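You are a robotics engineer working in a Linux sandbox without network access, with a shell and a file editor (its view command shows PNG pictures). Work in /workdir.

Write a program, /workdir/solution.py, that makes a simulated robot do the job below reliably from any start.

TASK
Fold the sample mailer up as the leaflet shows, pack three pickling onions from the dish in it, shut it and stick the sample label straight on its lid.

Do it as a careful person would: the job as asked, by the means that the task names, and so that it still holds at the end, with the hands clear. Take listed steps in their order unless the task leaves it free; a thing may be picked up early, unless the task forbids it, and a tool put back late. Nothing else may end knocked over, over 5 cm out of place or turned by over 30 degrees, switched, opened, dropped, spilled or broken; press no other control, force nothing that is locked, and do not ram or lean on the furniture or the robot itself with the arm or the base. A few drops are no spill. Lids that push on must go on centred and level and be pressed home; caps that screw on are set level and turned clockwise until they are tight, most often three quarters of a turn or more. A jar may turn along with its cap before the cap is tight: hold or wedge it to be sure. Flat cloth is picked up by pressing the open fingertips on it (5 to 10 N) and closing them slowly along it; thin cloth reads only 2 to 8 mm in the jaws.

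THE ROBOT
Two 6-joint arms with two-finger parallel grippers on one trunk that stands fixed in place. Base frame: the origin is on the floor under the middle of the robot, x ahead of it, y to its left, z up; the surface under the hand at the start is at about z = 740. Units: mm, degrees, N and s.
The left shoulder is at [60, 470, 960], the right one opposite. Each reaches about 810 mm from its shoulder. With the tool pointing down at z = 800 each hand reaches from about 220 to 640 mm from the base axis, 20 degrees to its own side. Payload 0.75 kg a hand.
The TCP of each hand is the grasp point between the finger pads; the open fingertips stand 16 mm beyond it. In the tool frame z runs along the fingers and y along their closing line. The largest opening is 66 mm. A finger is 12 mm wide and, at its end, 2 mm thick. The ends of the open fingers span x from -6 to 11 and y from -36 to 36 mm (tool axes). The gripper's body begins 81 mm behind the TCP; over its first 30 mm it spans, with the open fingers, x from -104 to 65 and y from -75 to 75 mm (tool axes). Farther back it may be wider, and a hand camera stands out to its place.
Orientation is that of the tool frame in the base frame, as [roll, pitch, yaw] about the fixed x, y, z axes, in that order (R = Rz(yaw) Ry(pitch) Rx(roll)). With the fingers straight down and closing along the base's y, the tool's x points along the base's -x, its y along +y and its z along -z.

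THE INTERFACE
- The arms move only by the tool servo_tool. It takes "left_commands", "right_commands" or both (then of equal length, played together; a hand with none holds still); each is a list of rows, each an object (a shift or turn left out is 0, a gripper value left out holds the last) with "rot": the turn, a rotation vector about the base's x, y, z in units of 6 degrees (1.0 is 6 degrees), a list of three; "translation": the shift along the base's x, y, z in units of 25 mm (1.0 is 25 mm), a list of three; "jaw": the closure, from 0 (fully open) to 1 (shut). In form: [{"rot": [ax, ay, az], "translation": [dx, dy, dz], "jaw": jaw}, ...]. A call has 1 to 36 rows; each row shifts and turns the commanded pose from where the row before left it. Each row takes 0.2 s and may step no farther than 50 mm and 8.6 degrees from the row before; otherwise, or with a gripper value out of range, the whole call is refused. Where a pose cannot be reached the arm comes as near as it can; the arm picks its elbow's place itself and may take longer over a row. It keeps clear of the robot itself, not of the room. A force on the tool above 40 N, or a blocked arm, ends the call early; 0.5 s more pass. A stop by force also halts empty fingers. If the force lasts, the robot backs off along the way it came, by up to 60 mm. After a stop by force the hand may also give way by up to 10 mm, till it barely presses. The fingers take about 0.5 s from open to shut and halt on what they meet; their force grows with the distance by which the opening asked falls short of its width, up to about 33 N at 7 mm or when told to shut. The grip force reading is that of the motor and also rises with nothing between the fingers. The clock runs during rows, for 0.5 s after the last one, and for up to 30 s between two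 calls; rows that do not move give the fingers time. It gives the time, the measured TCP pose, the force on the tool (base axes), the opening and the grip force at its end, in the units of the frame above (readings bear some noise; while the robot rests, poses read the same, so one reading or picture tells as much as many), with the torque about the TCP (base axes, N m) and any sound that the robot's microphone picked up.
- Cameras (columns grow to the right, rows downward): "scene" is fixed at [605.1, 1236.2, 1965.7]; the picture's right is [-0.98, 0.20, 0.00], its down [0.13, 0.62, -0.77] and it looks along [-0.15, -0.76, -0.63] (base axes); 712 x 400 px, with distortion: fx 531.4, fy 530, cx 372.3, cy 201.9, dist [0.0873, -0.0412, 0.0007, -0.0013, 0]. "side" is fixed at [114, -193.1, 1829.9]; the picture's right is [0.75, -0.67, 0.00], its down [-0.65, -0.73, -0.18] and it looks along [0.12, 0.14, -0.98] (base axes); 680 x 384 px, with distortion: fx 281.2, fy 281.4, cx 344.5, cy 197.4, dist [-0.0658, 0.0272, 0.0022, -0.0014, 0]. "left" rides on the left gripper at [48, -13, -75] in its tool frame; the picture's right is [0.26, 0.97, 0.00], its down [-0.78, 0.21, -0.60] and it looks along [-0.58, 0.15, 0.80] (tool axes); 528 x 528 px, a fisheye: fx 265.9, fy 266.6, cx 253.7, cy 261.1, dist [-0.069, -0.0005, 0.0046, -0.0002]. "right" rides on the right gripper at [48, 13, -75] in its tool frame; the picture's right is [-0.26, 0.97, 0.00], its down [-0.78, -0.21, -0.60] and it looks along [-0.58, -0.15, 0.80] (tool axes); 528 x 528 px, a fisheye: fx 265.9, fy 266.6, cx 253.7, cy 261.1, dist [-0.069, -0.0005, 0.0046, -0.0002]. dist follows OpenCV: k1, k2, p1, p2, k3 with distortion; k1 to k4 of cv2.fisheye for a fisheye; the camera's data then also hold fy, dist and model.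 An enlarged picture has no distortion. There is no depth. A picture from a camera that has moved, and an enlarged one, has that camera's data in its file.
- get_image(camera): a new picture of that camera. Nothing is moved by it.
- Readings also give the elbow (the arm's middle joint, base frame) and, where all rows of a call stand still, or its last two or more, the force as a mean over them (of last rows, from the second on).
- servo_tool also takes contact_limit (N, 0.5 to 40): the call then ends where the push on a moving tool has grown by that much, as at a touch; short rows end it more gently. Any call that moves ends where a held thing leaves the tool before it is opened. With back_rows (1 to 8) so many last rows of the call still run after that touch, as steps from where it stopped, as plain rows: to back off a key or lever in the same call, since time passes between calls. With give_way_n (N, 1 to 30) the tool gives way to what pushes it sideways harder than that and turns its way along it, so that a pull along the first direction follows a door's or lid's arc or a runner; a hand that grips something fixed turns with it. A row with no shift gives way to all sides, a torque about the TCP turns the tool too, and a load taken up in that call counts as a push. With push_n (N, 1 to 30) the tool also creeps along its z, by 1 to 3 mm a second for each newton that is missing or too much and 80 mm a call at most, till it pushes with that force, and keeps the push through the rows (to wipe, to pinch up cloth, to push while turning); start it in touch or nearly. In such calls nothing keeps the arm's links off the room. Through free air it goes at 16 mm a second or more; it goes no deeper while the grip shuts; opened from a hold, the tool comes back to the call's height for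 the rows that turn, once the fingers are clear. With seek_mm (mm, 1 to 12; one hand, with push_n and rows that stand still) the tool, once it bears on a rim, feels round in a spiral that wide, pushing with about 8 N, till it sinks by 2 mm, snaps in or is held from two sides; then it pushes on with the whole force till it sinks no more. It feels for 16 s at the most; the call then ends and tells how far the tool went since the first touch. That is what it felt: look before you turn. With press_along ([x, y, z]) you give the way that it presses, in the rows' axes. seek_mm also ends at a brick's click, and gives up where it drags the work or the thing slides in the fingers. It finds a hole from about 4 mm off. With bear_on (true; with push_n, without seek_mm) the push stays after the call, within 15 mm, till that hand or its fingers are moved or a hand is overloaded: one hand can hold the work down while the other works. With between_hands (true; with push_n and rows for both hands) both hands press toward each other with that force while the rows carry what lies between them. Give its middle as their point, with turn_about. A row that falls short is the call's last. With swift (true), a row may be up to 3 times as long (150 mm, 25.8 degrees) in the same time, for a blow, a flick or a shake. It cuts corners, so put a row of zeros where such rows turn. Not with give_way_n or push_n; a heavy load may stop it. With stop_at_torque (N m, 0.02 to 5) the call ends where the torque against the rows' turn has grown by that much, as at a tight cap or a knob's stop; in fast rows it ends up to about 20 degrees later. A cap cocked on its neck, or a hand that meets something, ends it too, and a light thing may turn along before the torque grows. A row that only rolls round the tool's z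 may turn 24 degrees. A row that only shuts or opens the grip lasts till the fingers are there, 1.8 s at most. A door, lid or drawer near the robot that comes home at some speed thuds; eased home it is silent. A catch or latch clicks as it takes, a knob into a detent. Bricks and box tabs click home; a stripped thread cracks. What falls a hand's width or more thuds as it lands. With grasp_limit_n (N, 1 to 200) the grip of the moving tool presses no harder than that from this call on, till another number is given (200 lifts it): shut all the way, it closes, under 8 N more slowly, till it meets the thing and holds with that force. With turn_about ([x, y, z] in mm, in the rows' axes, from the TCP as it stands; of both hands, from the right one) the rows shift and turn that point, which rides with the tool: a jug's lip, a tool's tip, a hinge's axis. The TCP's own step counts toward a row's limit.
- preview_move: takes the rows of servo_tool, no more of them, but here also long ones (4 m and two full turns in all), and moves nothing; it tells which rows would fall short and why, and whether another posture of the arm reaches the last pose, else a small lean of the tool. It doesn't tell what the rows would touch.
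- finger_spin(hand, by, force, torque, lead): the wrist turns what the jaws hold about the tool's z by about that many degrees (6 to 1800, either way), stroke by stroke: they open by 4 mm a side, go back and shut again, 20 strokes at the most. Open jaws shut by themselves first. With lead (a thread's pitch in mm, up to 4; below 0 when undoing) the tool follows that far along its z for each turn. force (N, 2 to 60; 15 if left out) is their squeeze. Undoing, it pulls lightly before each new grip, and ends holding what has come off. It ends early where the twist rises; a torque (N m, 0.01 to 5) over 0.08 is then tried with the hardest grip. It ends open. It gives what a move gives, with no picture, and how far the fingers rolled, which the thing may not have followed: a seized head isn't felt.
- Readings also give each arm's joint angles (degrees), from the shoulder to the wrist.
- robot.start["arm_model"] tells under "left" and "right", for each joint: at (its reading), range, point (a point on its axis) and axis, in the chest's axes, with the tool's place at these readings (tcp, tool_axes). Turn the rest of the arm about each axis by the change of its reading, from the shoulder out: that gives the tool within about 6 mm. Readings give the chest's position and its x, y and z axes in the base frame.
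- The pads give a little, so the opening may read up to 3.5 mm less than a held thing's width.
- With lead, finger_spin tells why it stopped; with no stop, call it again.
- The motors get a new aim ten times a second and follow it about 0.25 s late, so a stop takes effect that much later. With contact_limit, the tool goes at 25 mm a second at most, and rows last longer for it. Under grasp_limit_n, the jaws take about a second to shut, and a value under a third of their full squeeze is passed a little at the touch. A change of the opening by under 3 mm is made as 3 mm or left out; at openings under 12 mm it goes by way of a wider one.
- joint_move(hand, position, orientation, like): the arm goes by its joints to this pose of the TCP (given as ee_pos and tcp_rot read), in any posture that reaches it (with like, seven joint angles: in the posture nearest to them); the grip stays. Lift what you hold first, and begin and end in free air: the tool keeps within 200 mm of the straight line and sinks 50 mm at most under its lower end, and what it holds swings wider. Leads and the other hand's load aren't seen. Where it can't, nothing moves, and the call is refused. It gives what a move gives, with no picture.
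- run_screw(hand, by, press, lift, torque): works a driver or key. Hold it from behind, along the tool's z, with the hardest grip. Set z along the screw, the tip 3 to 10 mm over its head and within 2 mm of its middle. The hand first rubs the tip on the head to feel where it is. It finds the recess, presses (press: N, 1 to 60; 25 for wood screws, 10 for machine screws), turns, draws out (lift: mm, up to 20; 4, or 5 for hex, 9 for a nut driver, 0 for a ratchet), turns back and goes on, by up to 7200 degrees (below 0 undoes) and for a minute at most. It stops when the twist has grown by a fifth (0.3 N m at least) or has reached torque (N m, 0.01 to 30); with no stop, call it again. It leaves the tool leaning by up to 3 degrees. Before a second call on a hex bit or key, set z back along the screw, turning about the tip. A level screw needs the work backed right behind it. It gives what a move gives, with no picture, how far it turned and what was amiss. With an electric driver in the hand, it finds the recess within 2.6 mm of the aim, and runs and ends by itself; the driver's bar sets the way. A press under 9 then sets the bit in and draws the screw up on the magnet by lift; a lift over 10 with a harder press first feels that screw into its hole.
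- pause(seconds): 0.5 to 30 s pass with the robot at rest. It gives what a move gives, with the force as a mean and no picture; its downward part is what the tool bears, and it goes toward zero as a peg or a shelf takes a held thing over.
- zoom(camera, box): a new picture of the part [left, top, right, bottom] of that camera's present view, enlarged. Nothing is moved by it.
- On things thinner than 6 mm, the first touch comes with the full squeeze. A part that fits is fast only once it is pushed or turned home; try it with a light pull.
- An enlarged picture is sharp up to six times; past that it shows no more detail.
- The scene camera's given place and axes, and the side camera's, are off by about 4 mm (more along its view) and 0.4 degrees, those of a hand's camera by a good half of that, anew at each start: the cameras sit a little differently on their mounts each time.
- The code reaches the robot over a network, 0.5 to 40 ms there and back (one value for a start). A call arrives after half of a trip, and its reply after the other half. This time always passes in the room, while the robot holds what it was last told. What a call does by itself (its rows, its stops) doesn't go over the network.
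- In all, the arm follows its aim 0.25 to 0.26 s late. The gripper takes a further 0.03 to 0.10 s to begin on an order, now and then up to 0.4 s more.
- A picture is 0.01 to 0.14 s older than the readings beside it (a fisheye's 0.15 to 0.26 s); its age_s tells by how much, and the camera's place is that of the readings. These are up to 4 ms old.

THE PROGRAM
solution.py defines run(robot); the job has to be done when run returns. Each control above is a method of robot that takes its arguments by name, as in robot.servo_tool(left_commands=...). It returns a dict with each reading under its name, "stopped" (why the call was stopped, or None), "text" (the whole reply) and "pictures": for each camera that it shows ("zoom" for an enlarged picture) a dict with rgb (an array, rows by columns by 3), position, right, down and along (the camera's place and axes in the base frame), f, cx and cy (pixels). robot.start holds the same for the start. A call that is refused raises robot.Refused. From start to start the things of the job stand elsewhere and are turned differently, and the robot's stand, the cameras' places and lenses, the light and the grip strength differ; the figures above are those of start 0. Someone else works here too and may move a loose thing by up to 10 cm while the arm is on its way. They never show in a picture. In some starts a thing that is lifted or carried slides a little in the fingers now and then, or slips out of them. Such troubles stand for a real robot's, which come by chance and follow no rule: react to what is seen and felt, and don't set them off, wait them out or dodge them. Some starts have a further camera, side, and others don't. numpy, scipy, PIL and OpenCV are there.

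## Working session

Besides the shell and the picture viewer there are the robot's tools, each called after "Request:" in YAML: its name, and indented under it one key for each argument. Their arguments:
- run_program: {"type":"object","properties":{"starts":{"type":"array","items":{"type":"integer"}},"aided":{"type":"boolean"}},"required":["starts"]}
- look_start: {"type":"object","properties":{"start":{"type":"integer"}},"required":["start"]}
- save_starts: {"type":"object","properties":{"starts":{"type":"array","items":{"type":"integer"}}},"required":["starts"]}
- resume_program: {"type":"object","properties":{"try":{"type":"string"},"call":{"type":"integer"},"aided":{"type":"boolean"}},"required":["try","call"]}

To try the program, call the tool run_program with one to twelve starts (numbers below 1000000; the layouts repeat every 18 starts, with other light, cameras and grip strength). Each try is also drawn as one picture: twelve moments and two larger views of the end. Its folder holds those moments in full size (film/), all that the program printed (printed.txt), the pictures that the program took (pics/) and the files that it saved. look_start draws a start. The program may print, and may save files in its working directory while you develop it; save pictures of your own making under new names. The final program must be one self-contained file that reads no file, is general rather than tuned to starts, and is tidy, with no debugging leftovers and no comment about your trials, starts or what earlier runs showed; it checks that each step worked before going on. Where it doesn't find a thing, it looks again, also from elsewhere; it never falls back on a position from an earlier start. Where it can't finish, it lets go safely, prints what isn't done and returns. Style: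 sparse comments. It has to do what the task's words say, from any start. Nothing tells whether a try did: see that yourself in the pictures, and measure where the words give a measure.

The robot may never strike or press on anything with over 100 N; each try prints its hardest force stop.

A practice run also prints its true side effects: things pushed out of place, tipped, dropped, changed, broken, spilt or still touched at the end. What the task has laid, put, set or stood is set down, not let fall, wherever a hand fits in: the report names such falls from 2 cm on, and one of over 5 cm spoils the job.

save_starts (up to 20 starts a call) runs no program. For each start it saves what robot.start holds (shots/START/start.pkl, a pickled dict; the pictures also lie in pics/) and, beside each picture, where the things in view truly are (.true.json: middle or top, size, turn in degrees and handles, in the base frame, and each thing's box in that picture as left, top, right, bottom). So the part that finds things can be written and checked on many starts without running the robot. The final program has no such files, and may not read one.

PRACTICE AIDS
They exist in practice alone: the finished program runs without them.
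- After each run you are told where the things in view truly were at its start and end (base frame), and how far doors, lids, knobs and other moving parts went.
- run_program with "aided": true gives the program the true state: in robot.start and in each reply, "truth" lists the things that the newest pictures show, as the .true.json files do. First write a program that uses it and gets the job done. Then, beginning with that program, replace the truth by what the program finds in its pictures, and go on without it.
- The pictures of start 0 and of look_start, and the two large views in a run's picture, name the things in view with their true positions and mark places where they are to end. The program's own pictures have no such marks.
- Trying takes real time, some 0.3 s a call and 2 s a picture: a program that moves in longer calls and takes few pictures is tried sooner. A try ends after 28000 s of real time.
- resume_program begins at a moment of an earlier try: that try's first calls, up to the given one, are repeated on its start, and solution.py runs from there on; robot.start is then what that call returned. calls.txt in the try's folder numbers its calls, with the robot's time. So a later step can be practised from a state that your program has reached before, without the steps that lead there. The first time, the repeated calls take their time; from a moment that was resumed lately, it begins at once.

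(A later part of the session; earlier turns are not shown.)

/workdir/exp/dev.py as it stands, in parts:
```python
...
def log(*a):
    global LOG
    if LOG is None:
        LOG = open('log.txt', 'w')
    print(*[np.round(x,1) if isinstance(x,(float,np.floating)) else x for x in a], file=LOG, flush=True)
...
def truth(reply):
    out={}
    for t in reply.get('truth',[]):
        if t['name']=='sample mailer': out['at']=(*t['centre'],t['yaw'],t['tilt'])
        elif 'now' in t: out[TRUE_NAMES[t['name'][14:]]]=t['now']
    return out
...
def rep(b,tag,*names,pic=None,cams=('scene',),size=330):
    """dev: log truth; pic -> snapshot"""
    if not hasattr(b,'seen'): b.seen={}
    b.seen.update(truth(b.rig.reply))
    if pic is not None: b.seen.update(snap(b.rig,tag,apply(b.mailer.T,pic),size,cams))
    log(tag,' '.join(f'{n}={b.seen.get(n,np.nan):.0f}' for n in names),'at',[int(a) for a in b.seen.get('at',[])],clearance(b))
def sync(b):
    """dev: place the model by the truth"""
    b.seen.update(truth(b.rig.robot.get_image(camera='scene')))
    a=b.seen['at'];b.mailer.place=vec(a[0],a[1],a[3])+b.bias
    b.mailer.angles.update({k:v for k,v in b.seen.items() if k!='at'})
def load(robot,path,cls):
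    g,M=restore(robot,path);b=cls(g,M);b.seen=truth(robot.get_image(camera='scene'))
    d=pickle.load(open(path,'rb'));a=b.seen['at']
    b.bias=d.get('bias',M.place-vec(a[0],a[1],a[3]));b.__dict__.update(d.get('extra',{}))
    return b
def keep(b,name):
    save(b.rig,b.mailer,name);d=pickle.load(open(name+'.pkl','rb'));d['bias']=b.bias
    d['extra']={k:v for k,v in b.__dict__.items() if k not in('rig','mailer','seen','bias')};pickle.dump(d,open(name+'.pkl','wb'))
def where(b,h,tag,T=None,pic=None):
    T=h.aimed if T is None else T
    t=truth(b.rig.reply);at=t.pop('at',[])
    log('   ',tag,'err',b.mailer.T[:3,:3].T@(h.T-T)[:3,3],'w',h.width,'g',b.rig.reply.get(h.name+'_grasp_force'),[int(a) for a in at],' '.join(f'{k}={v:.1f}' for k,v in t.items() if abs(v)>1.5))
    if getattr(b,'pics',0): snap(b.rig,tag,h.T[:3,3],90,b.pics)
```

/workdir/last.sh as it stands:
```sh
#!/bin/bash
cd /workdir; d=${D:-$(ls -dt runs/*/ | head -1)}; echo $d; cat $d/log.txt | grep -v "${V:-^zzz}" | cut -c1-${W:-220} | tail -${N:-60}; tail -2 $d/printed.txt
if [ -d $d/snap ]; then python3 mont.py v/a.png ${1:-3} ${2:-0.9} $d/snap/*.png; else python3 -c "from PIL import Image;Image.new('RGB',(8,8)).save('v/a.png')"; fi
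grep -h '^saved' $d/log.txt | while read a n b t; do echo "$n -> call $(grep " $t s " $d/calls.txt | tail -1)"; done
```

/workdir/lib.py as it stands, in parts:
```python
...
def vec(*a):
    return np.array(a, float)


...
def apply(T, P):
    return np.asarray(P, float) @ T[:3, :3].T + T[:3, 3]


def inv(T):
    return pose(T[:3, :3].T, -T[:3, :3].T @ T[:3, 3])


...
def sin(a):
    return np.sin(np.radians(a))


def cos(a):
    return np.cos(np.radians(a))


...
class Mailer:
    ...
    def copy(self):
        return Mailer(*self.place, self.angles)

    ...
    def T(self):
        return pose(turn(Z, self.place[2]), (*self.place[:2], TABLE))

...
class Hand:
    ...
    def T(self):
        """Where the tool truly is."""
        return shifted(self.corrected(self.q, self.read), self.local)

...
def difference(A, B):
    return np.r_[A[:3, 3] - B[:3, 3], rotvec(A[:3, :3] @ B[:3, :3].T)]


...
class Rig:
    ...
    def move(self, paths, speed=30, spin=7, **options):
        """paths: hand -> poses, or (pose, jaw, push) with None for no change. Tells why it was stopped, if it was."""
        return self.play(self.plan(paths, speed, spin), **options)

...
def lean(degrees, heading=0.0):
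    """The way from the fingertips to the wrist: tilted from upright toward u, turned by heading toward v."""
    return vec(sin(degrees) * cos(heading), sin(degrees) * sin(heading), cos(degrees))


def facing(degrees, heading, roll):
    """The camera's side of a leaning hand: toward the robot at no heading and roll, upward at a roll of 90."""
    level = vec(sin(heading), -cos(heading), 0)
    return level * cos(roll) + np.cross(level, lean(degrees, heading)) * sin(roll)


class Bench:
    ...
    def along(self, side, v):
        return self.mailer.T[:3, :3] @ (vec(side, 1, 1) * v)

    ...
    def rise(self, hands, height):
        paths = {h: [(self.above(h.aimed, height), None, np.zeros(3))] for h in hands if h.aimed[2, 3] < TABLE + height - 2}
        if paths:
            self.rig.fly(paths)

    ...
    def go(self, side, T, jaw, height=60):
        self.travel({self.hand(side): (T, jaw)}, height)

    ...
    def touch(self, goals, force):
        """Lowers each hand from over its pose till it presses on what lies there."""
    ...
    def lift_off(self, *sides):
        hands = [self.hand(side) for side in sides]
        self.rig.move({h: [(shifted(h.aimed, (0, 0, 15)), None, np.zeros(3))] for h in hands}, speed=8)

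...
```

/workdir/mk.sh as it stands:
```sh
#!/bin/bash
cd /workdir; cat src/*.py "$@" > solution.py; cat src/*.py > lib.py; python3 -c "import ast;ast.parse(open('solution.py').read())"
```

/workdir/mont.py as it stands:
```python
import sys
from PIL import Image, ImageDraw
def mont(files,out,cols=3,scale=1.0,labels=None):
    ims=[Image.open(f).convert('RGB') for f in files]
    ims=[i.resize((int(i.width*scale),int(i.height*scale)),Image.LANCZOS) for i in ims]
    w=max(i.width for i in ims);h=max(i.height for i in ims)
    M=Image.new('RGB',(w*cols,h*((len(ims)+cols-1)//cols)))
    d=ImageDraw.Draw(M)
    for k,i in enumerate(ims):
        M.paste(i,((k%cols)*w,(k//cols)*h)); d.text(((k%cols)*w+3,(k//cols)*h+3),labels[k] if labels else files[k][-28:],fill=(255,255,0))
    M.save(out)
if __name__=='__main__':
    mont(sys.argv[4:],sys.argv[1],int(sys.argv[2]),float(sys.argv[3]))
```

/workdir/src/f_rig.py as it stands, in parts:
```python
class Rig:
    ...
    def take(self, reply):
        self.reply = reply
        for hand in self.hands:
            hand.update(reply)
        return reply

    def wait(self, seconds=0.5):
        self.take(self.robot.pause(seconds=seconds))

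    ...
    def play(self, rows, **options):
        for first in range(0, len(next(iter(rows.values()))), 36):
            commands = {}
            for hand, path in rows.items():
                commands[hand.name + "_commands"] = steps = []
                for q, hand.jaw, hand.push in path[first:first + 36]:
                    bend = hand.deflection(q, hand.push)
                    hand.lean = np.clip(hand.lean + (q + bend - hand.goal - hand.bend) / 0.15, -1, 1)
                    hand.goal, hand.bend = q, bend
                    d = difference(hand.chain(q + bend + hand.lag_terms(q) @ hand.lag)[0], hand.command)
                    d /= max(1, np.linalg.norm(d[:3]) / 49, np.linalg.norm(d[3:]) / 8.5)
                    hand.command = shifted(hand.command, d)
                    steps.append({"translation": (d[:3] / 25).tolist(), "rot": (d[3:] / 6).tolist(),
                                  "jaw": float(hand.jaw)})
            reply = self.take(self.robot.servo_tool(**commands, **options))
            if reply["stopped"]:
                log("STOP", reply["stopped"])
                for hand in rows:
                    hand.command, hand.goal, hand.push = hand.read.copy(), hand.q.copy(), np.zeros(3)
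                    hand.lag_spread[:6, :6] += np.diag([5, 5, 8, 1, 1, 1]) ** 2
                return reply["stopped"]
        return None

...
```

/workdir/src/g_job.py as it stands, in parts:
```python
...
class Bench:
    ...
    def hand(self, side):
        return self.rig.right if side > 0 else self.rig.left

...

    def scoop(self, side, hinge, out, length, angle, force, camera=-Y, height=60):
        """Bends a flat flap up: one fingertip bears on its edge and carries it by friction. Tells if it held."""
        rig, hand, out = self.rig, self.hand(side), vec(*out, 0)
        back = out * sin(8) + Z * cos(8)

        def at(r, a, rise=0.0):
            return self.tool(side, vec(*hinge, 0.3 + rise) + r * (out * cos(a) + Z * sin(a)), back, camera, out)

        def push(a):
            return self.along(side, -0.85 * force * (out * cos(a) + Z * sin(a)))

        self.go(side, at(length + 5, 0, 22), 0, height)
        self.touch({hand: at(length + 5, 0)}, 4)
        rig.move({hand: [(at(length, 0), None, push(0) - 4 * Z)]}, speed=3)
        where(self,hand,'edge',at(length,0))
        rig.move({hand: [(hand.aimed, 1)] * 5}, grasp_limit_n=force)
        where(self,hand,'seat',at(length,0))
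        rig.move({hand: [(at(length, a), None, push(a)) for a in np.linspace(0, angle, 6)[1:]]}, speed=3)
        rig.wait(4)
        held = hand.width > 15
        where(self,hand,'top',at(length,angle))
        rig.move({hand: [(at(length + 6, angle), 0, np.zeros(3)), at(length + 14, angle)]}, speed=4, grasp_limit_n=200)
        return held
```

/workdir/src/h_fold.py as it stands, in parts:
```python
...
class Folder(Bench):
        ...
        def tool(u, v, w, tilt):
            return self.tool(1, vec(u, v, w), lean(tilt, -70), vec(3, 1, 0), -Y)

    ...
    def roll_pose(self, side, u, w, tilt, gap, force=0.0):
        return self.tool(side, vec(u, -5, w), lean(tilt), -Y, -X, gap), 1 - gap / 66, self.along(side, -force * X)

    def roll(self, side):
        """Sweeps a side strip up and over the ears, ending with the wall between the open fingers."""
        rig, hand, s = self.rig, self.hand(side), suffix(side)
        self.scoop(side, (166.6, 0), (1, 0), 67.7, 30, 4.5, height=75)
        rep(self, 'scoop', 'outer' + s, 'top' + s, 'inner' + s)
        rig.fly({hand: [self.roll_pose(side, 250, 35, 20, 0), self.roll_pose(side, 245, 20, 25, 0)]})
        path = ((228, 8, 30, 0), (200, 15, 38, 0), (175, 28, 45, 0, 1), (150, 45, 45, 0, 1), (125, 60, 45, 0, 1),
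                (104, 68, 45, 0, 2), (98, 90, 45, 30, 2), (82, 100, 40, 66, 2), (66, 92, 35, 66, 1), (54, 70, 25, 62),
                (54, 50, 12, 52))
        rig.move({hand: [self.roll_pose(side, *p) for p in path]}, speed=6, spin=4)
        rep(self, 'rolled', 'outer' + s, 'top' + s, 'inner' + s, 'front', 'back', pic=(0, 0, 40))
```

```bash
cd /workdir && W=130 ./last.sh 4 0.6
```

```text
runs/048_start7/
   touch left [ 6.3  0.9 -0.3 -0.3 -0.3] xy [-3.4 -1.9] [-3.7  5.2 16.8]
    edge err [-3.2 -2.3 -0.2] w 65.9 g 1.3 [412, -28, 741, -82, 0] frontearR=65.9 backearR=67.2 front=70.9 back=70.3
    seat err [-3.4 -1.9 -0.4] w 63.6 g 5.1 [412, -29, 741, -82, 0] frontearR=65.9 backearR=67.2 front=70.9 back=70.3
    top err [-3.6 -1.2 -1.5] w 52.2 g 3.5 [413, -29, 741, -83, 0] innerL=15.5 topL=14.7 frontearR=65.9 backearR=67.2 front=70.9 ba
scoop outerL=0 topL=-1 innerL=1 at [413, -30, 741, -83, 0] 
rolled outerL=0 topL=-1 innerL=1 front=71 back=70 at [413, -30, 741, -83, 0] 
saved s8 t 428.3
over outerL=0 topL=-1 innerL=1 front=71 back=70 frontearR=66 backearR=67 at [411, -31, 741, -83, 0] 
p0 outerL=0 topL=-1 innerL=1 front=71 back=70 frontearR=66 backearR=68 at [412, -31, 742, -82, 0] 
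     err [1.5 3.5 3.7] w 65.9 g 0.2 [412, -31, 742, -82, 0] frontearL=76.0 backearL=65.7 backearR=67.9 frontearR=65.9 wingR=10.5 f
p1 outerL=0 topL=-1 innerL=1 front=71 back=70 frontearR=66 backearR=84 at [412, -31, 742, -82, 0] 
     err [0.6 2.1 5.2] w 65.9 g 0.1 [412, -31, 742, -82, 0] frontearL=76.0 backearR=84.2 backearL=65.7 frontearR=65.9 wingR=10.5 f
p2 outerL=0 topL=-1 innerL=1 front=71 back=70 frontearR=66 backearR=98 at [412, -31, 742, -82, 0] 
     err [-4.6 -3.4  3. ] w 65.5 g 0.0 [412, -31, 742, -82, 0] frontearL=76.0 frontearR=65.9 backearL=65.7 backearR=97.9 wingR=10.
p3 outerL=0 topL=-1 innerL=1 front=70 back=70 frontearR=66 backearR=96 at [412, -30, 742, -83, 0] 
     err [-4.  -2.1  2.3] w 50.0 g 0.0 [412, -30, 742, -83, 0] frontearL=76.0 backearR=96.5 backearL=65.7 frontearR=65.9 wingR=10.
p4 outerL=0 topL=-1 innerL=1 front=64 back=70 frontearR=66 backearR=93 at [413, -30, 742, -83, 0] 
     err [-2.7 -2.   0.6] w 35.1 g 0.1 [413, -30, 742, -83, 0] frontearL=76.0 backearR=93.0 backearL=65.7 frontearR=65.9 wingR=10.
p5 outerL=0 topL=-1 innerL=1 front=64 back=70 frontearR=66 backearR=92 at [414, -30, 741, -83, 0] 
     err [-3.1 -4.  -2.7] w 23.7 g 0.0 [414, -30, 741, -83, 0] frontearL=76.0 backearR=91.5 frontearR=65.9 backearL=65.7 wingR=8.1
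saved s9 t 442.4
s8 -> call 283 428.3 s get_image
s9 -> call 300 442.4 s zoom
```

View /workdir/v/a.png

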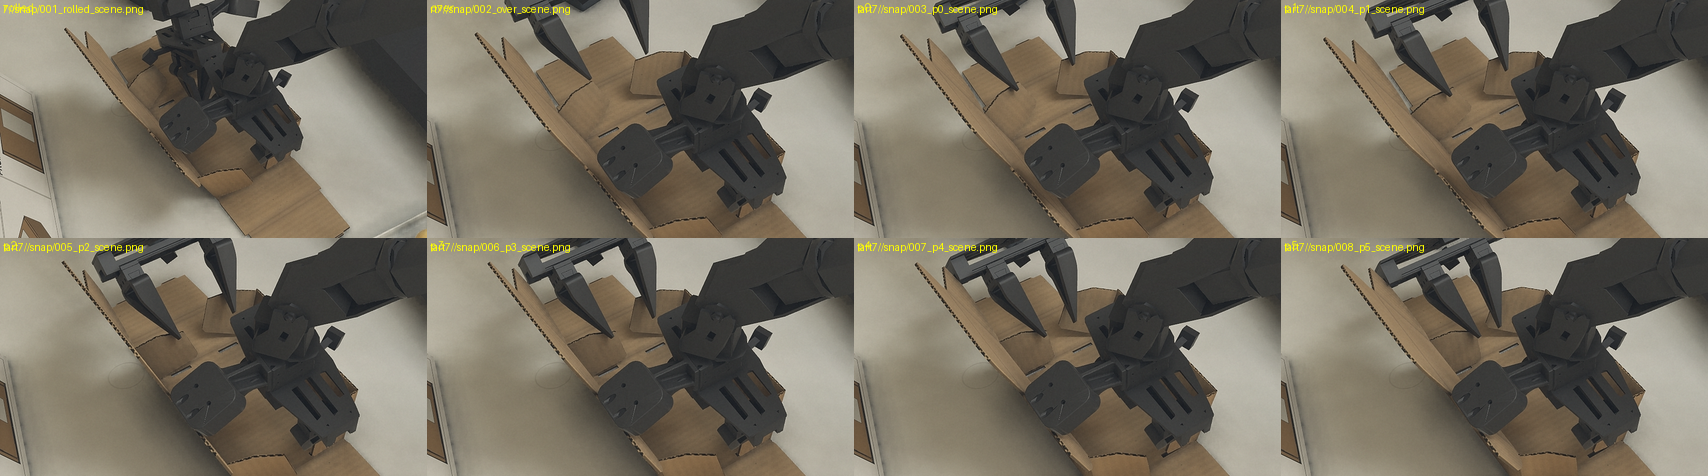

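```bash
cd /workdir && python3 - <<'E'
import re
p='src/h_fold.py';s=open(p).read()
s=s.replace("67.7, 30, 4.5","67.7, 42, 4.5")
s=s.replace("[self.roll_pose(side, 250, 35, 20, 0), self.roll_pose(side, 245, 20, 25, 0)]","[self.roll_pose(side, 252, 40, 15, 0), self.roll_pose(side, 245, 18, 20, 0)]")
s=s.replace("((228, 8, 30, 0), (200, 15, 38, 0), (175, 28, 45, 0, 1), (150, 45, 45, 0, 1)","((228, 8, 22, 0), (200, 15, 26, 0), (175, 28, 32, 0, 1), (150, 45, 40, 0, 1)")
open(p,'w').write(s)
E
cat > exp/e15.py <<'E'

def run(robot):
    b=load(robot,'/workdir/runs/047_start7/s7.pkl',Folder);g=b.rig;L,R=g.hands;L.local[2]=0;b.bias=0*b.bias;sync(b)
    b.roll(-1);b.lift_off(1);b.rise([R],100);sync(b);keep(b,'s8')
    N=('outerL','topL','innerL','front','back','frontearR','backearR')
    def at(u,w,gap,f=0,t=62):
        return b.tool(1,vec(u,0,w),lean(t),facing(t,0,-90)),1-gap/66,-f*Z
    b.go(1,at(95,88,66)[0],0,100);rep(b,'over',*N,pic=(60,0,40),size=260,cams=('right',))
    for k,p in enumerate(((95,68,66,4),(95,66,66,14),(90,64,52,14),(88,62,38,14),(88,60,26,14))):
        g.move({R:[at(*p)]*2},speed=4);rep(b,f'p{k}',*N,pic=(60,0,40),size=260,cams=('side','right') if k in(1,3,4) else ('side',));log(difference(R.T,R.aimed))
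    keep(b,'s9')
E
./mk.sh exp/dev.py exp/e15.py; ANG="dict(back=72,front=74)" LIM=4 python3 dry.py
```

```text
  ! roll>scoop>go>travel>swing 928 r:fing-frontearR -2
  ! roll 934 l:fing-frontearL 2
  ! lift_off 794 right q7 166
  ! go>travel>swing 760 r:fing-frontearR -4
  !  666 r:fing-frontearR -3
[-0. -0.  0.  0. -0.  0.]
  !  666 r:fing-backearR -4
[ 0. -0.  0.  0.  0. -0.]
[ 0. -0.  0. -0. -0. -0.]
[ 0. -0.  0. -0. -0. -0.]
  !  666 r:fing-frontearR 0
[ 0.  0.  0.  0.  0. -0.]
```

Request:
resume_program:
  try: "047_start7"
  call: 254
  aided: true

```text
start 7: the program ran to its end; ended at 436 s after 46 calls; force stops 1, the hardest at 40 N; side effects: ship box right back ear is still touched; ship box left inner is still touched; picture: runs/049_start7/film.png
truly, at the start (base frame, mm): sample mailer middle [338.0, -23.0, 741.0], turned -60.0 degrees; pickling onion middle [272.0, 278.0, 764.0], turned -90.0 degrees; sample mailer inside top [341.0, -21.0, 743.0], turned -60.0 degrees; pickling onion middle [348.0, 272.0, 765.0], turned -90.0 degrees; pickling onion middle [424.0, 277.0, 763.0], turned -90.0 degrees; sample label middle [338.0, -425.0, 815.0], turned -69.0 degrees; sample mailer front wall middle [261.0, -67.0, 741.0], turned to 0.0 degrees (shut 90.0, open 0.0); sample mailer right outer wall middle [403.0, -136.0, 741.0], turned to -0.0 degrees (shut 90.0, open 0.0); sample mailer right front ear middle [322.0, -170.0, 741.0], turned to -0.0 degrees (shut 90.0, open 0.0); dish middle [348.0, 277.0, 749.0], turned -90.0 degrees; sample mailer right wall top middle [421.0, -167.0, 741.0], turned to 0.0 degrees (shut 90.0, open 0.0); sample mailer left back ear middle [353.0, 125.0, 741.0], turned to 0.0 degrees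 (shut 90.0, open 0.0); sample mailer left lid wing middle [435.0, 162.0, 741.0], turned to 0.0 degrees (shut 90.0, open 0.0); sample mailer back wall middle [415.0, 22.0, 741.0], turned to -0.0 degrees (shut 90.0, open 0.0); sample mailer right back ear middle [473.0, -83.0, 741.0], turned to 0.0 degrees (shut 90.0, open 0.0); sample mailer right inner wall middle [439.0, -198.0, 741.0], turned to 0.0 degrees (shut 90.0, open 0.0)
truly, at the end (base frame, mm): sample mailer middle [426.0, -22.0, 747.0], turned -89.0 degrees; pickling onion middle [272.0, 278.0, 764.0], turned -90.0 degrees; sample mailer inside top [430.0, -22.0, 748.0], turned -89.0 degrees; pickling onion middle [348.0, 272.0, 765.0], turned -90.0 degrees; pickling onion middle [424.0, 277.0, 763.0], turned -90.0 degrees; sample label middle [338.0, -425.0, 815.0], turned -69.0 degrees; sample mailer right back ear middle [472.0, -138.0, 771.0], turned to 32.3 degrees (shut 90.0, open 0.0); sample mailer left inner wall middle [421.0, 172.0, 785.0], turned to 20.7 degrees (shut 90.0, open 0.0); sample mailer right lid wing middle [481.0, -137.0, 861.0], turned to 10.5 degrees (shut 90.0, open 0.0); sample mailer right outer wall middle [429.0, -152.0, 741.0], turned to 3.3 degrees (shut 90.0, open 0.0); sample mailer left wall top middle [421.0, 144.0, 765.0], turned to 7.3 degrees (shut 90.0, open 0.0); sample mailer right wall top middle [430.0, -188.0, 741.0], turned to 0.8 degrees (shut 90.0, open 0.0); sample mailer right front ear middle [385.0, -131.0, 777.0], turned to 61.7 degrees (shut 90.0, open 0.0); dish middle [348.0, 277.0, 749.0], turned -90.0 degrees; sample mailer right inner wall middle [431.0, -223.0, 742.0], turned to -0.1 degrees (shut 90.0, open 0.0); sample mailer left outer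 wall middle [422.0, 109.0, 758.0], turned to 6.7 degrees (shut 90.0, open 0.0)
truly, parts that move: sample mailer front wall turns from 90 (shut) to 0 (open) degrees: 0 at the start, 0 to 70.9 on the way, 70.9 at the end; sample mailer right outer wall turns from 90 (shut) to 0 (open) degrees: -0 at the start, -0 to 13.6 on the way, 3.3 at the end; sample mailer right front ear turns from 90 (shut) to 0 (open) degrees: -0 at the start, -0 to 65.9 on the way, 61.7 at the end; sample mailer right wall top turns from 90 (shut) to 0 (open) degrees: 0 at the start, 0 to 0.8 on the way, 0.8 at the end; sample mailer left back ear turns from 90 (shut) to 0 (open) degrees: 0 at the start, 0 to 65.8 on the way, 65.8 at the end; sample mailer left lid wing turns from 90 (shut) to 0 (open) degrees: 0 at the start, -0.4 to 0 on the way, -0.4 at the end; sample mailer back wall turns from 90 (shut) to 0 (open) degrees: -0 at the start, -0 to 70.3 on the way, 70.2 at the end; sample mailer right back ear turns from 90 (shut) to 0 (open) degrees: 0 at the start, 0 to 67.2 on the way, 32.3 at the end
```

```bash
cd /workdir && W=130 ./last.sh 4 0.6
```

```text
runs/049_start7/
   touch left [ 5.4  1.9  0.2 -0.2 -0.2] xy [-3.3 -0.5] [-5.9  4.9 12.1]
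    edge err [ 1.2 -3.6 -0.1] w 65.9 g 0.7 [412, -28, 741, -82, 0] frontearR=65.9 backearR=67.2 front=70.9 back=70.3 frontearL=76.
    seat err [-0.3 -3.8 -1. ] w 57.4 g 2.8 [412, -29, 741, -82, 0] frontearR=65.9 backearR=67.2 front=70.9 back=70.3 frontearL=76.
    top err [-0.6 -2.3  4. ] w 44.4 g 2.8 [413, -29, 741, -82, 0] innerL=37.1 frontearR=65.9 topL=14.2 backearR=67.2 front=70.9 ba
scoop outerL=0 topL=3 innerL=14 at [413, -29, 741, -82, 0] 
STOP stopped in row 11 (right hand): the force on the tool passed its limit at 40 N (the readings are from after the stop); the co
rolled outerL=-0 topL=2 innerL=16 front=71 back=70 at [419, -39, 741, -84, 0] 
saved s8 t 420.6
over outerL=0 topL=2 innerL=16 front=71 back=70 frontearR=66 backearR=67 at [419, -38, 741, -84, 0] 
p0 outerL=0 topL=2 innerL=16 front=71 back=70 frontearR=65 backearR=58 at [419, -38, 742, -84, 1] 
[ 14.6 -10.4   1.6  -1.9  -3.4  -1.8]
p1 outerL=0 topL=2 innerL=16 front=71 back=70 frontearR=62 backearR=35 at [427, -26, 765, -89, 14] 
[ 20.5 -23.7  -6.8  -3.   -4.   -2.3]
p2 outerL=-0 topL=2 innerL=16 front=71 back=70 frontearR=62 backearR=34 at [425, -24, 761, -88, 12] 
[ 24.3 -26.8  -5.5  -3.   -3.8  -2.8]
p3 outerL=2 topL=4 innerL=16 front=71 back=70 frontearR=62 backearR=33 at [425, -23, 755, -88, 8] 
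[ 25.2 -25.7  -2.6  -2.7  -3.7  -3. ]
p4 outerL=7 topL=7 innerL=21 front=71 back=70 frontearR=62 backearR=32 at [426, -22, 747, -89, 3] 
[ 24.1 -22.4  -0.4  -2.6  -3.8  -3. ]
saved s9 t 436.0
s8 -> call 280 420.6 s get_image
s9 -> call 299 436.0 s zoom
```

View /workdir/v/a.png

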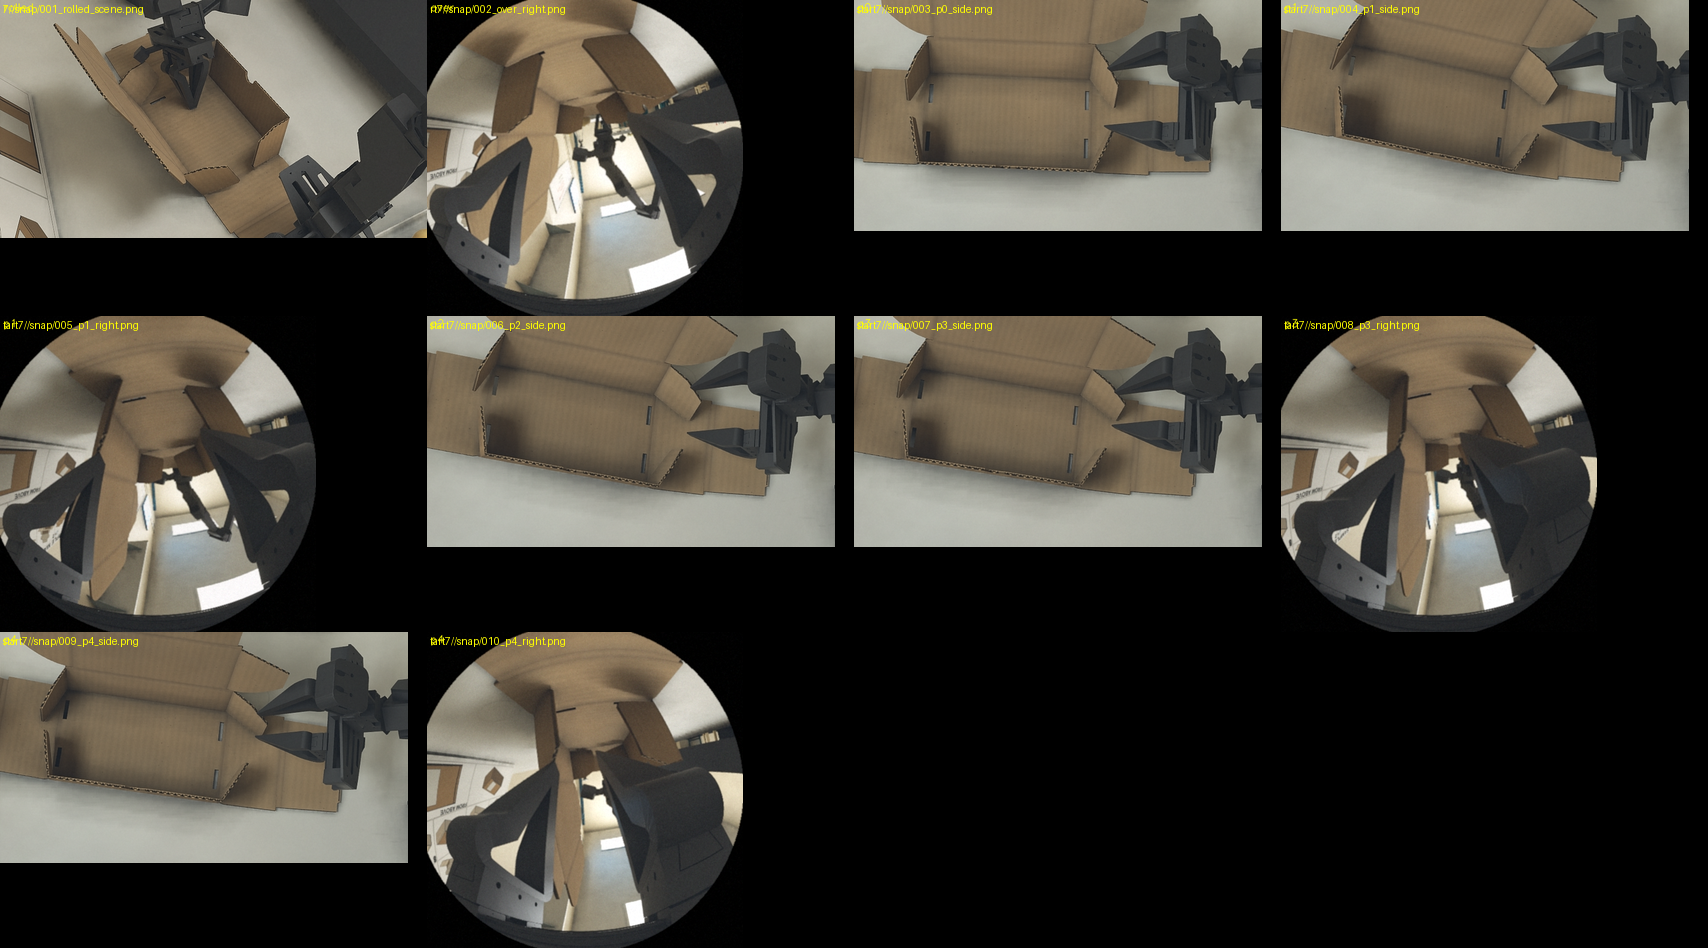

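```bash
cd /workdir && grep -h STOP runs/0*/log.txt | sed 's/row [0-9]*//' | sort | uniq -c | sort -rn | cut -c1-420 | head -5; grep -h -i "short" runs/0*/log.txt runs/0*/printed.txt | cut -c1-400 | head -3
```

```text
     10 STOP stopped in  (right hand): the force on the tool passed its limit at 40 N (the readings are from after the stop); the commanded pose is now the measured one
      2 STOP stopped in  (right hand): the force on the tool passed its limit at 45 N (the readings are from after the stop); the commanded pose is now the measured one
      1 STOP stopped in  (right hand): the force on the tool passed its limit at 51 N (the readings are from after the stop); the commanded pose is now the measured one
      1 STOP stopped in  (right hand): the force on the tool passed its limit at 42 N (the readings are from after the stop); the commanded pose is now the measured one
      1 STOP stopped in  (left hand): the force on the tool passed its limit at 40 N (the readings are from after the stop); the commanded pose is now the measured one
```

```bash
cd /workdir && python3 - <<'E'
p='src/f_rig.py';s=open(p).read()
s=s.replace('''                for hand in rows:
                    hand.command, hand.goal, hand.push = hand.read.copy(), hand.q.copy(), np.zeros(3)
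                    hand.lag_spread[:6, :6] += np.diag([5, 5, 8, 1, 1, 1]) ** 2''','''                for hand in self.hands:
                    hand.command, hand.goal, hand.push = hand.read.copy(), hand.q.copy(), np.zeros(3)
                    hand.lag_spread[:6, :6] += np.diag([10, 10, 10, 2, 2, 2]) ** 2''')
open(p,'w').write(s)
p='src/g_job.py';s=open(p).read()
s=s.replace("def scoop(self, side, hinge, out, length, angle, force, camera=-Y, height=60):","def scoop(self, side, hinge, out, length, angle, force, camera=-Y, height=60, pinch=False):")
s=s.replace('''        rig.wait(4)
        held = hand.width > 15
        where(self,hand,'top',at(length,angle))
''','''        where(self,hand,'top',at(length,angle))
        if pinch:
            rig.move({hand: [(at(length, angle + 3), 1, np.zeros(3))] * 6}, grasp_limit_n=10)
            held = hand.width > 1
            where(self,hand,'pinch')
            rig.move({hand: [(hand.aimed, 0)] * 3 + [at(length + 8, angle), at(length + 22, angle)]}, speed=6, grasp_limit_n=200)
            return held
        held = hand.width > 15
''')
open(p,'w').write(s)
p='src/h_fold.py';s=open(p).read()
s=s.replace("67.7, 42, 4.5, height=75)","67.7, 38, 4.5, height=75, pinch=True)")
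s=s.replace("[self.roll_pose(side, 252, 40, 15, 0), self.roll_pose(side, 245, 18, 20, 0)]","[self.roll_pose(side, 255, 58, 15, 66), self.roll_pose(side, 248, 55, 20, 0), self.roll_pose(side, 246, 12, 25, 0)]")
s=s.replace("[self.roll_pose(side, 255, 58, 15, 66), ","[")
s=s.replace("((228, 8, 22, 0), (200, 15, 26, 0), (175, 28, 32, 0, 1)","((228, 9, 27, 0), (200, 19, 30, 0), (175, 32, 34, 0, 1)")
open(p,'w').write(s)
E
sed -i 's/L.local\[2\]=0;b.bias=0\*b.bias;sync(b)/L.local[2]=0;b.bias=vec(2,0,0);sync(b)/; s/;b.lift_off(1);b.rise(\[R\],100);sync(b);keep(b,.s8.)/&\n    if b.seen.get("outerL",90)<70: return/' exp/e15.py
./mk.sh exp/dev.py exp/e15.py; ANG="dict(back=72,front=74)" LIM=4 python3 dry.py | grep '!'
```

```text
  ! roll>scoop>go>travel>swing 933 r:fing-frontearR -2
  ! roll 935 l:onions 3
  ! roll 939 l:fing-frontearL 2
  ! lift_off 794 right q7 166
  ! go>travel>swing 760 r:fing-frontearR -4
  !  666 r:fing-frontearR -3
  !  666 r:fing-backearR -4
  !  666 r:fing-frontearR 0
```

Request:
resume_program:
  try: "047_start7"
  call: 254
  aided: true

```text
start 7: the program ran to its end; ended at 427 s after 28 calls; force stops 0; side effects: none; picture: runs/050_start7/film.png
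truly, at the start (base frame, mm): sample mailer middle [338.0, -23.0, 741.0], turned -60.0 degrees; pickling onion middle [272.0, 278.0, 764.0], turned -90.0 degrees; sample mailer inside top [341.0, -21.0, 743.0], turned -60.0 degrees; pickling onion middle [348.0, 272.0, 765.0], turned -90.0 degrees; pickling onion middle [424.0, 277.0, 763.0], turned -90.0 degrees; sample label middle [338.0, -425.0, 815.0], turned -69.0 degrees; sample mailer front wall middle [261.0, -67.0, 741.0], turned to 0.0 degrees (shut 90.0, open 0.0); sample mailer right outer wall middle [403.0, -136.0, 741.0], turned to -0.0 degrees (shut 90.0, open 0.0); sample mailer right front ear middle [322.0, -170.0, 741.0], turned to -0.0 degrees (shut 90.0, open 0.0); dish middle [348.0, 277.0, 749.0], turned -90.0 degrees; sample mailer right wall top middle [421.0, -167.0, 741.0], turned to 0.0 degrees (shut 90.0, open 0.0); sample mailer left back ear middle [353.0, 125.0, 741.0], turned to 0.0 degrees (shut 90.0, open 0.0); sample mailer left lid wing middle [435.0, 162.0, 741.0], turned to 0.0 degrees (shut 90.0, open 0.0); sample mailer back wall middle [415.0, 22.0, 741.0], turned to -0.0 degrees (shut 90.0, open 0.0); sample mailer right back ear middle [473.0, -83.0, 741.0], turned to 0.0 degrees (shut 90.0, open 0.0); sample mailer right inner wall middle [439.0, -198.0, 741.0], turned to 0.0 degrees (shut 90.0, open 0.0)
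truly, at the end (base frame, mm): sample mailer middle [411.0, -31.0, 741.0], turned -82.0 degrees; pickling onion middle [272.0, 278.0, 764.0], turned -90.0 degrees; sample mailer inside top [415.0, -30.0, 743.0], turned -82.0 degrees; pickling onion middle [348.0, 272.0, 765.0], turned -90.0 degrees; pickling onion middle [424.0, 277.0, 763.0], turned -90.0 degrees; sample label middle [338.0, -425.0, 815.0], turned -69.0 degrees; sample mailer left front ear middle [354.0, 64.0, 779.0], turned to 75.6 degrees (shut 90.0, open 0.0); sample mailer left back ear middle [442.0, 80.0, 779.0], turned to 65.7 degrees (shut 90.0, open 0.0); sample mailer left outer wall middle [393.0, 99.0, 742.0], turned to 0.1 degrees (shut 90.0, open 0.0); sample mailer right front ear middle [380.0, -141.0, 778.0], turned to 65.9 degrees (shut 90.0, open 0.0); sample mailer right back ear middle [470.0, -128.0, 779.0], turned to 67.2 degrees (shut 90.0, open 0.0); sample mailer left wall top middle [388.0, 135.0, 742.0], turned to 0.6 degrees (shut 90.0, open 0.0); sample mailer front wall middle [345.0, -40.0, 772.0], turned to 71.3 degrees (shut 90.0, open 0.0); sample mailer back wall middle [478.0, -22.0, 772.0], turned to 70.2 degrees (shut 90.0, open 0.0); sample mailer lid middle [507.0, -18.0, 854.0], turned to -0.1 degrees (shut 90.0, open 0.0); sample mailer right lid wing middle [518.0, -128.0, 856.0], turned to 10.5 degrees (shut 90.0, open 0.0)
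truly, parts that move: sample mailer front wall turns from 90 (shut) to 0 (open) degrees: 0 at the start, 0 to 71.3 on the way, 71.3 at the end; sample mailer right outer wall turns from 90 (shut) to 0 (open) degrees: -0 at the start, -0 to 0.1 on the way, 0 at the end; sample mailer right front ear turns from 90 (shut) to 0 (open) degrees: -0 at the start, -0 to 65.9 on the way, 65.9 at the end; sample mailer right wall top turns from 90 (shut) to 0 (open) degrees: 0 at the start, 0 to 0.4 on the way, 0.3 at the end; sample mailer left back ear turns from 90 (shut) to 0 (open) degrees: 0 at the start, 0 to 65.8 on the way, 65.7 at the end; sample mailer left lid wing turns from 90 (shut) to 0 (open) degrees: 0 at the start, -0.4 to 0 on the way, -0.4 at the end; sample mailer back wall turns from 90 (shut) to 0 (open) degrees: -0 at the start, -0 to 70.3 on the way, 70.2 at the end; sample mailer right back ear turns from 90 (shut) to 0 (open) degrees: 0 at the start, 0 to 67.2 on the way, 67.2 at the end
```

```bash
cd /workdir && W=130 ./last.sh 4 0.6
```

```text
runs/050_start7/
   touch left [ 5.   2.5  0.8 -0.2 -0.1] xy [-1.9 -0.7] [-2.9  2.4 13. ]
    edge err [-3.4 -2.4 -0.2] w 65.9 g 0.6 [412, -28, 741, -82, 0] frontearR=65.9 backearR=67.2 front=70.9 back=70.3
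    seat err [-2.3 -1.9 -0.6] w 62.9 g 3.2 [412, -29, 741, -82, 0] frontearR=65.9 backearR=67.2 front=70.9 back=70.3
    top err [ 6.5 -4.8  2.8] w 33.7 g 0.0 [413, -29, 741, -82, 0] frontearR=65.9 backearR=67.2 front=70.9 back=70.3 frontearL=76.6
    pinch err [-0.1  1.8  2.6] w 0.0 g 24.0 [413, -29, 741, -82, 0] frontearR=65.9 backearR=67.2 front=70.9 back=70.3 backearL=65.
scoop outerL=1 topL=0 innerL=-1 at [413, -29, 741, -82, 0] 
rolled outerL=1 topL=0 innerL=-1 front=71 back=70 at [413, -29, 741, -82, 0] 
saved s8 t 427.4
s8 -> call 282 427.4 s get_image
```

View /workdir/v/a.png

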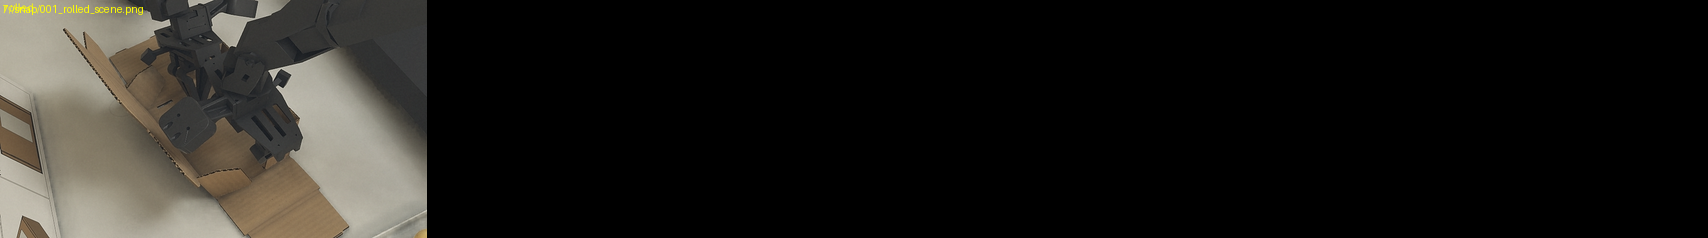

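```bash
cd /workdir && cat > exp/e16.py <<'E'

def trial(b,side,hinge,length,limit,arm,tilt,steps,inward=0.0,v=0):
    g,hand=b.rig,b.hand(side);out=X;back=lean(tilt)
    def at(r,a,rise=0.0): return b.tool(side,vec(hinge,v,0.3+rise)+r*(out*cos(a)+Z*sin(a)),back,-Y,out)
    def push(a): return b.along(side,-arm*(out*cos(a)+Z*sin(a)))
    b.go(side,at(length+5,0,22),0,22)
    b.touch({hand:at(length+5,0)},4)
    g.move({hand:[(at(length,0),None,push(0)-4*Z)]},speed=3)
    g.move({hand:[(hand.aimed,1)]*5},grasp_limit_n=limit)
    s=[]
    def note():
        p=apply(inv(b.mailer.T)@hand.T,vec(2,np.sign(hand.T[:3,1]@b.along(side,X))*(hand.width/2+.5),16));t=truth(g.reply)
        s.append(f"{np.hypot(side*p[0]-hinge,p[2])-length:.1f},{p[2]:.1f},w{hand.width:.0f},g{g.reply[hand.name+'_grasp_force']:.0f}")
    note()
    for A in steps:
        g.move({hand:[(at(length-inward*a/18,a),None,push(a)) for a in A]},speed=3);note()
    g.wait(2);t=truth(g.robot.get_image(camera='scene'));ok=hand.width>40
    log('T',limit,arm,tilt,inward,'OK' if ok else 'lost',' | '.join(s),int(t.get('innerL',-99)),np.array(t.get('at',[0]))[[0,1,3]].astype(int) if 'at' in t else '')
    g.move({hand:[(at(length+6,20),0,np.zeros(3)),at(length+14,20)]},speed=4,grasp_limit_n=200)
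def run(robot):
    b=load(robot,'/workdir/runs/047_start7/s7.pkl',Folder);g=b.rig;L,R=g.hands;L.local[2]=0;b.bias=vec(2,0,0);sync(b)
    b.go(-1,b.tool(-1,vec(220,0,75),lean(8)),0,75)
    fine=[[2],[4],[6],[9],[13],[18]];fast=[[6,12,18]]
    for k in range(3): trial(b,-1,166.6,67.7,4.5,3.8,8,fine)
    for lim,arm,tilt,inw in ((4.5,3.8,8,0),(3,3.8,8,0),(7,3.8,8,0),(4.5,3.8,8,4),(4.5,3.8,15,0),(4.5,3.8,3,0),(7,6,8,0)):
        for k in range(4): trial(b,-1,166.6,67.7,lim,arm,tilt,fast,inw,v=(k-1.5)*4)
        sync(b)
E
./mk.sh exp/dev.py exp/e16.py
```

```text
(no output)
```

Request:
resume_program:
  try: "047_start7"
  call: 254
  aided: true

```text
start 7: the program ran to its end; ended at 1088 s after 507 calls; force stops 0; side effects: ship box is still touched; picture: runs/051_start7/film.png
truly, at the start (base frame, mm): sample mailer middle [338.0, -23.0, 741.0], turned -60.0 degrees; pickling onion middle [272.0, 278.0, 764.0], turned -90.0 degrees; sample mailer inside top [341.0, -21.0, 743.0], turned -60.0 degrees; pickling onion middle [348.0, 272.0, 765.0], turned -90.0 degrees; pickling onion middle [424.0, 277.0, 763.0], turned -90.0 degrees; sample label middle [338.0, -425.0, 815.0], turned -69.0 degrees; sample mailer front wall middle [261.0, -67.0, 741.0], turned to 0.0 degrees (shut 90.0, open 0.0); sample mailer right outer wall middle [403.0, -136.0, 741.0], turned to -0.0 degrees (shut 90.0, open 0.0); sample mailer right front ear middle [322.0, -170.0, 741.0], turned to -0.0 degrees (shut 90.0, open 0.0); dish middle [348.0, 277.0, 749.0], turned -90.0 degrees; sample mailer right wall top middle [421.0, -167.0, 741.0], turned to 0.0 degrees (shut 90.0, open 0.0); sample mailer left back ear middle [353.0, 125.0, 741.0], turned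 to 0.0 degrees (shut 90.0, open 0.0); sample mailer left lid wing middle [435.0, 162.0, 741.0], turned to 0.0 degrees (shut 90.0, open 0.0); sample mailer back wall middle [415.0, 22.0, 741.0], turned to -0.0 degrees (shut 90.0, open 0.0); sample mailer right back ear middle [473.0, -83.0, 741.0], turned to 0.0 degrees (shut 90.0, open 0.0); sample mailer right inner wall middle [439.0, -198.0, 741.0], turned to 0.0 degrees (shut 90.0, open 0.0)
truly, at the end (base frame, mm): sample mailer middle [426.0, -39.0, 741.0], turned -90.0 degrees; pickling onion middle [272.0, 278.0, 764.0], turned -90.0 degrees; sample mailer inside top [430.0, -39.0, 743.0], turned -90.0 degrees; pickling onion middle [348.0, 272.0, 765.0], turned -90.0 degrees; pickling onion middle [424.0, 277.0, 763.0], turned -90.0 degrees; sample label middle [338.0, -425.0, 815.0], turned -69.0 degrees; sample mailer left inner wall middle [428.0, 163.0, 742.0], turned to -0.2 degrees (shut 90.0, open 0.0); sample mailer right front ear middle [380.0, -144.0, 778.0], turned to 65.9 degrees (shut 90.0, open 0.0); sample mailer left wall top middle [427.0, 128.0, 742.0], turned to -0.2 degrees (shut 90.0, open 0.0); sample mailer right back ear middle [471.0, -144.0, 779.0], turned to 66.5 degrees (shut 90.0, open 0.0); sample mailer right outer wall middle [425.0, -170.0, 741.0], turned to 0.0 degrees (shut 90.0, open 0.0); sample mailer front wall middle [359.0, -38.0, 772.0], turned to 71.0 degrees (shut 90.0, open 0.0); sample mailer back wall middle [494.0, -39.0, 772.0], turned to 70.0 degrees (shut 90.0, open 0.0); sample mailer left outer wall middle [427.0, 92.0, 742.0], turned to 0.3 degrees (shut 90.0, open 0.0); sample mailer right wall top middle [425.0, -206.0, 742.0], turned to 0.1 degrees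 (shut 90.0, open 0.0); sample mailer left back ear middle [473.0, 66.0, 779.0], turned to 65.1 degrees (shut 90.0, open 0.0)
truly, parts that move: sample mailer front wall turns from 90 (shut) to 0 (open) degrees: 0 at the start, 0 to 71 on the way, 71 at the end; sample mailer right outer wall turns from 90 (shut) to 0 (open) degrees: -0 at the start, -0 to 0.3 on the way, 0 at the end; sample mailer right front ear turns from 90 (shut) to 0 (open) degrees: -0 at the start, -0 to 65.9 on the way, 65.9 at the end; sample mailer right wall top turns from 90 (shut) to 0 (open) degrees: 0 at the start, 0 to 0.4 on the way, 0.1 at the end; sample mailer left back ear turns from 90 (shut) to 0 (open) degrees: 0 at the start, 0 to 65.8 on the way, 65.1 at the end; sample mailer left lid wing turns from 90 (shut) to 0 (open) degrees: 0 at the start, -0.4 to 0 on the way, -0.4 at the end; sample mailer back wall turns from 90 (shut) to 0 (open) degrees: -0 at the start, -0 to 70.3 on the way, 70 at the end; sample mailer right back ear turns from 90 (shut) to 0 (open) degrees: 0 at the start, 0 to 67.2 on the way, 66.5 at the end
```

```bash
cd /workdir && V=touch W=200 ./last.sh 4 0.6
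```

```text
runs/051_start7/
T 4.5 3.8 8 0.0 lost 5.9,0.5,w64,g6 | -4.4,2.4,w58,g3 | -4.1,3.3,w58,g3 | -4.0,5.7,w58,g3 | -4.0,9.4,w58,g3 | -3.5,13.8,w58,g3 | -14.4,24.2,w46,g0 0 [412 -29 -82]
T 4.5 3.8 8 0.0 OK 3.0,0.2,w64,g3 | -4.8,3.3,w57,g4 | -4.6,5.0,w57,g3 | -4.7,7.5,w56,g2 | -4.7,10.1,w51,g5 | -4.3,14.7,w51,g3 | -3.9,22.5,w48,g3 9 [413 -30 -83]
T 4.5 3.8 8 0.0 lost 5.3,0.7,w64,g6 | -13.0,6.9,w51,g0 | -18.0,8.8,w42,g0 | -25.9,13.1,w24,g0 | -32.4,16.9,w8,g0 | -33.1,21.3,w0,g0 | -30.3,26.9,w0,g0 0 [413 -30 -83]
T 4.5 3.8 8 0 lost 4.4,0.4,w64,g6 | -16.5,25.0,w39,g0 0 [413 -30 -83]
T 4.5 3.8 8 0 OK -5.6,-0.0,w52,g3 | -5.4,18.9,w49,g3 7 [413 -31 -83]
T 4.5 3.8 8 0 lost -39.8,10.4,w0,g7 | -30.3,27.6,w0,g7 0 [413 -31 -83]
T 4.5 3.8 8 0 lost 2.9,0.2,w64,g4 | -17.0,25.1,w36,g0 0 [413 -31 -83]
T 3 3.8 8 0 OK -2.6,0.5,w64,g2 | -1.1,22.2,w60,g2 5 [414 -31 -83]
T 3 3.8 8 0 OK 2.7,0.4,w64,g2 | -1.5,18.9,w61,g3 4 [414 -31 -83]
T 3 3.8 8 0 OK -3.2,0.2,w61,g3 | -1.8,21.5,w57,g2 6 [414 -31 -83]
T 3 3.8 8 0 OK -3.0,0.3,w64,g2 | -1.9,21.9,w59,g2 5 [415 -32 -84]
T 7 3.8 8 0 OK -2.6,0.2,w50,g4 | -2.3,19.4,w45,g4 9 [415 -32 -84]
T 7 3.8 8 0 OK -3.4,0.3,w51,g5 | -3.3,20.5,w45,g5 9 [416 -33 -85]
T 7 3.8 8 0 OK -3.9,0.1,w53,g4 | -4.3,20.9,w42,g4 10 [418 -34 -85]
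T 7 3.8 8 0 lost -5.2,0.1,w48,g5 | -5.1,20.4,w39,g4 9 [419 -35 -86]
T 4.5 3.8 8 4 OK 0.3,0.5,w61,g3 | 0.7,17.8,w60,g4 7 [420 -35 -87]
T 4.5 3.8 8 4 OK -3.2,0.1,w57,g3 | -2.2,16.5,w54,g4 8 [421 -35 -87]
T 4.5 3.8 8 4 OK -3.3,0.4,w54,g3 | -2.2,16.1,w55,g4 5 [421 -36 -87]
T 4.5 3.8 8 4 OK -3.6,0.5,w56,g3 | -2.9,16.6,w52,g4 8 [422 -36 -87]
T 4.5 3.8 15 0 OK -2.3,0.3,w53,g3 | -1.3,19.4,w51,g3 7 [422 -36 -88]
T 4.5 3.8 15 0 OK -2.5,0.4,w51,g3 | -1.5,20.3,w48,g3 6 [422 -36 -88]
T 4.5 3.8 15 0 OK 4.9,0.1,w63,g3 | -2.2,21.1,w51,g3 8 [423 -36 -88]
T 4.5 3.8 15 0 OK -2.7,0.3,w54,g3 | -2.0,19.3,w50,g3 6 [423 -37 -88]
T 4.5 3.8 3 0 OK -2.1,0.3,w61,g3 | -1.5,19.8,w50,g4 8 [423 -37 -88]
T 4.5 3.8 3 0 OK -2.0,0.4,w56,g4 | -1.1,18.5,w50,g3 5 [423 -37 -88]
T 4.5 3.8 3 0 OK -2.2,0.3,w61,g4 | -1.0,19.1,w54,g3 5 [423 -37 -89]
T 4.5 3.8 3 0 OK -2.5,0.5,w59,g6 | -1.6,20.2,w52,g3 8 [424 -37 -89]
T 7 6 8 0 OK -2.3,0.4,w54,g6 | -2.1,19.2,w48,g5 9 [424 -37 -89]
T 7 6 8 0 OK -2.7,0.4,w53,g5 | -2.4,19.7,w47,g5 9 [424 -37 -89]
T 7 6 8 0 OK -3.3,0.2,w56,g5 | -2.9,22.3,w47,g4 10 [425 -38 -90]
T 7 6 8 0 OK -4.2,1.0,w46,g5 | -3.6,19.0,w41,g5 8 [426 -39 -90]
```

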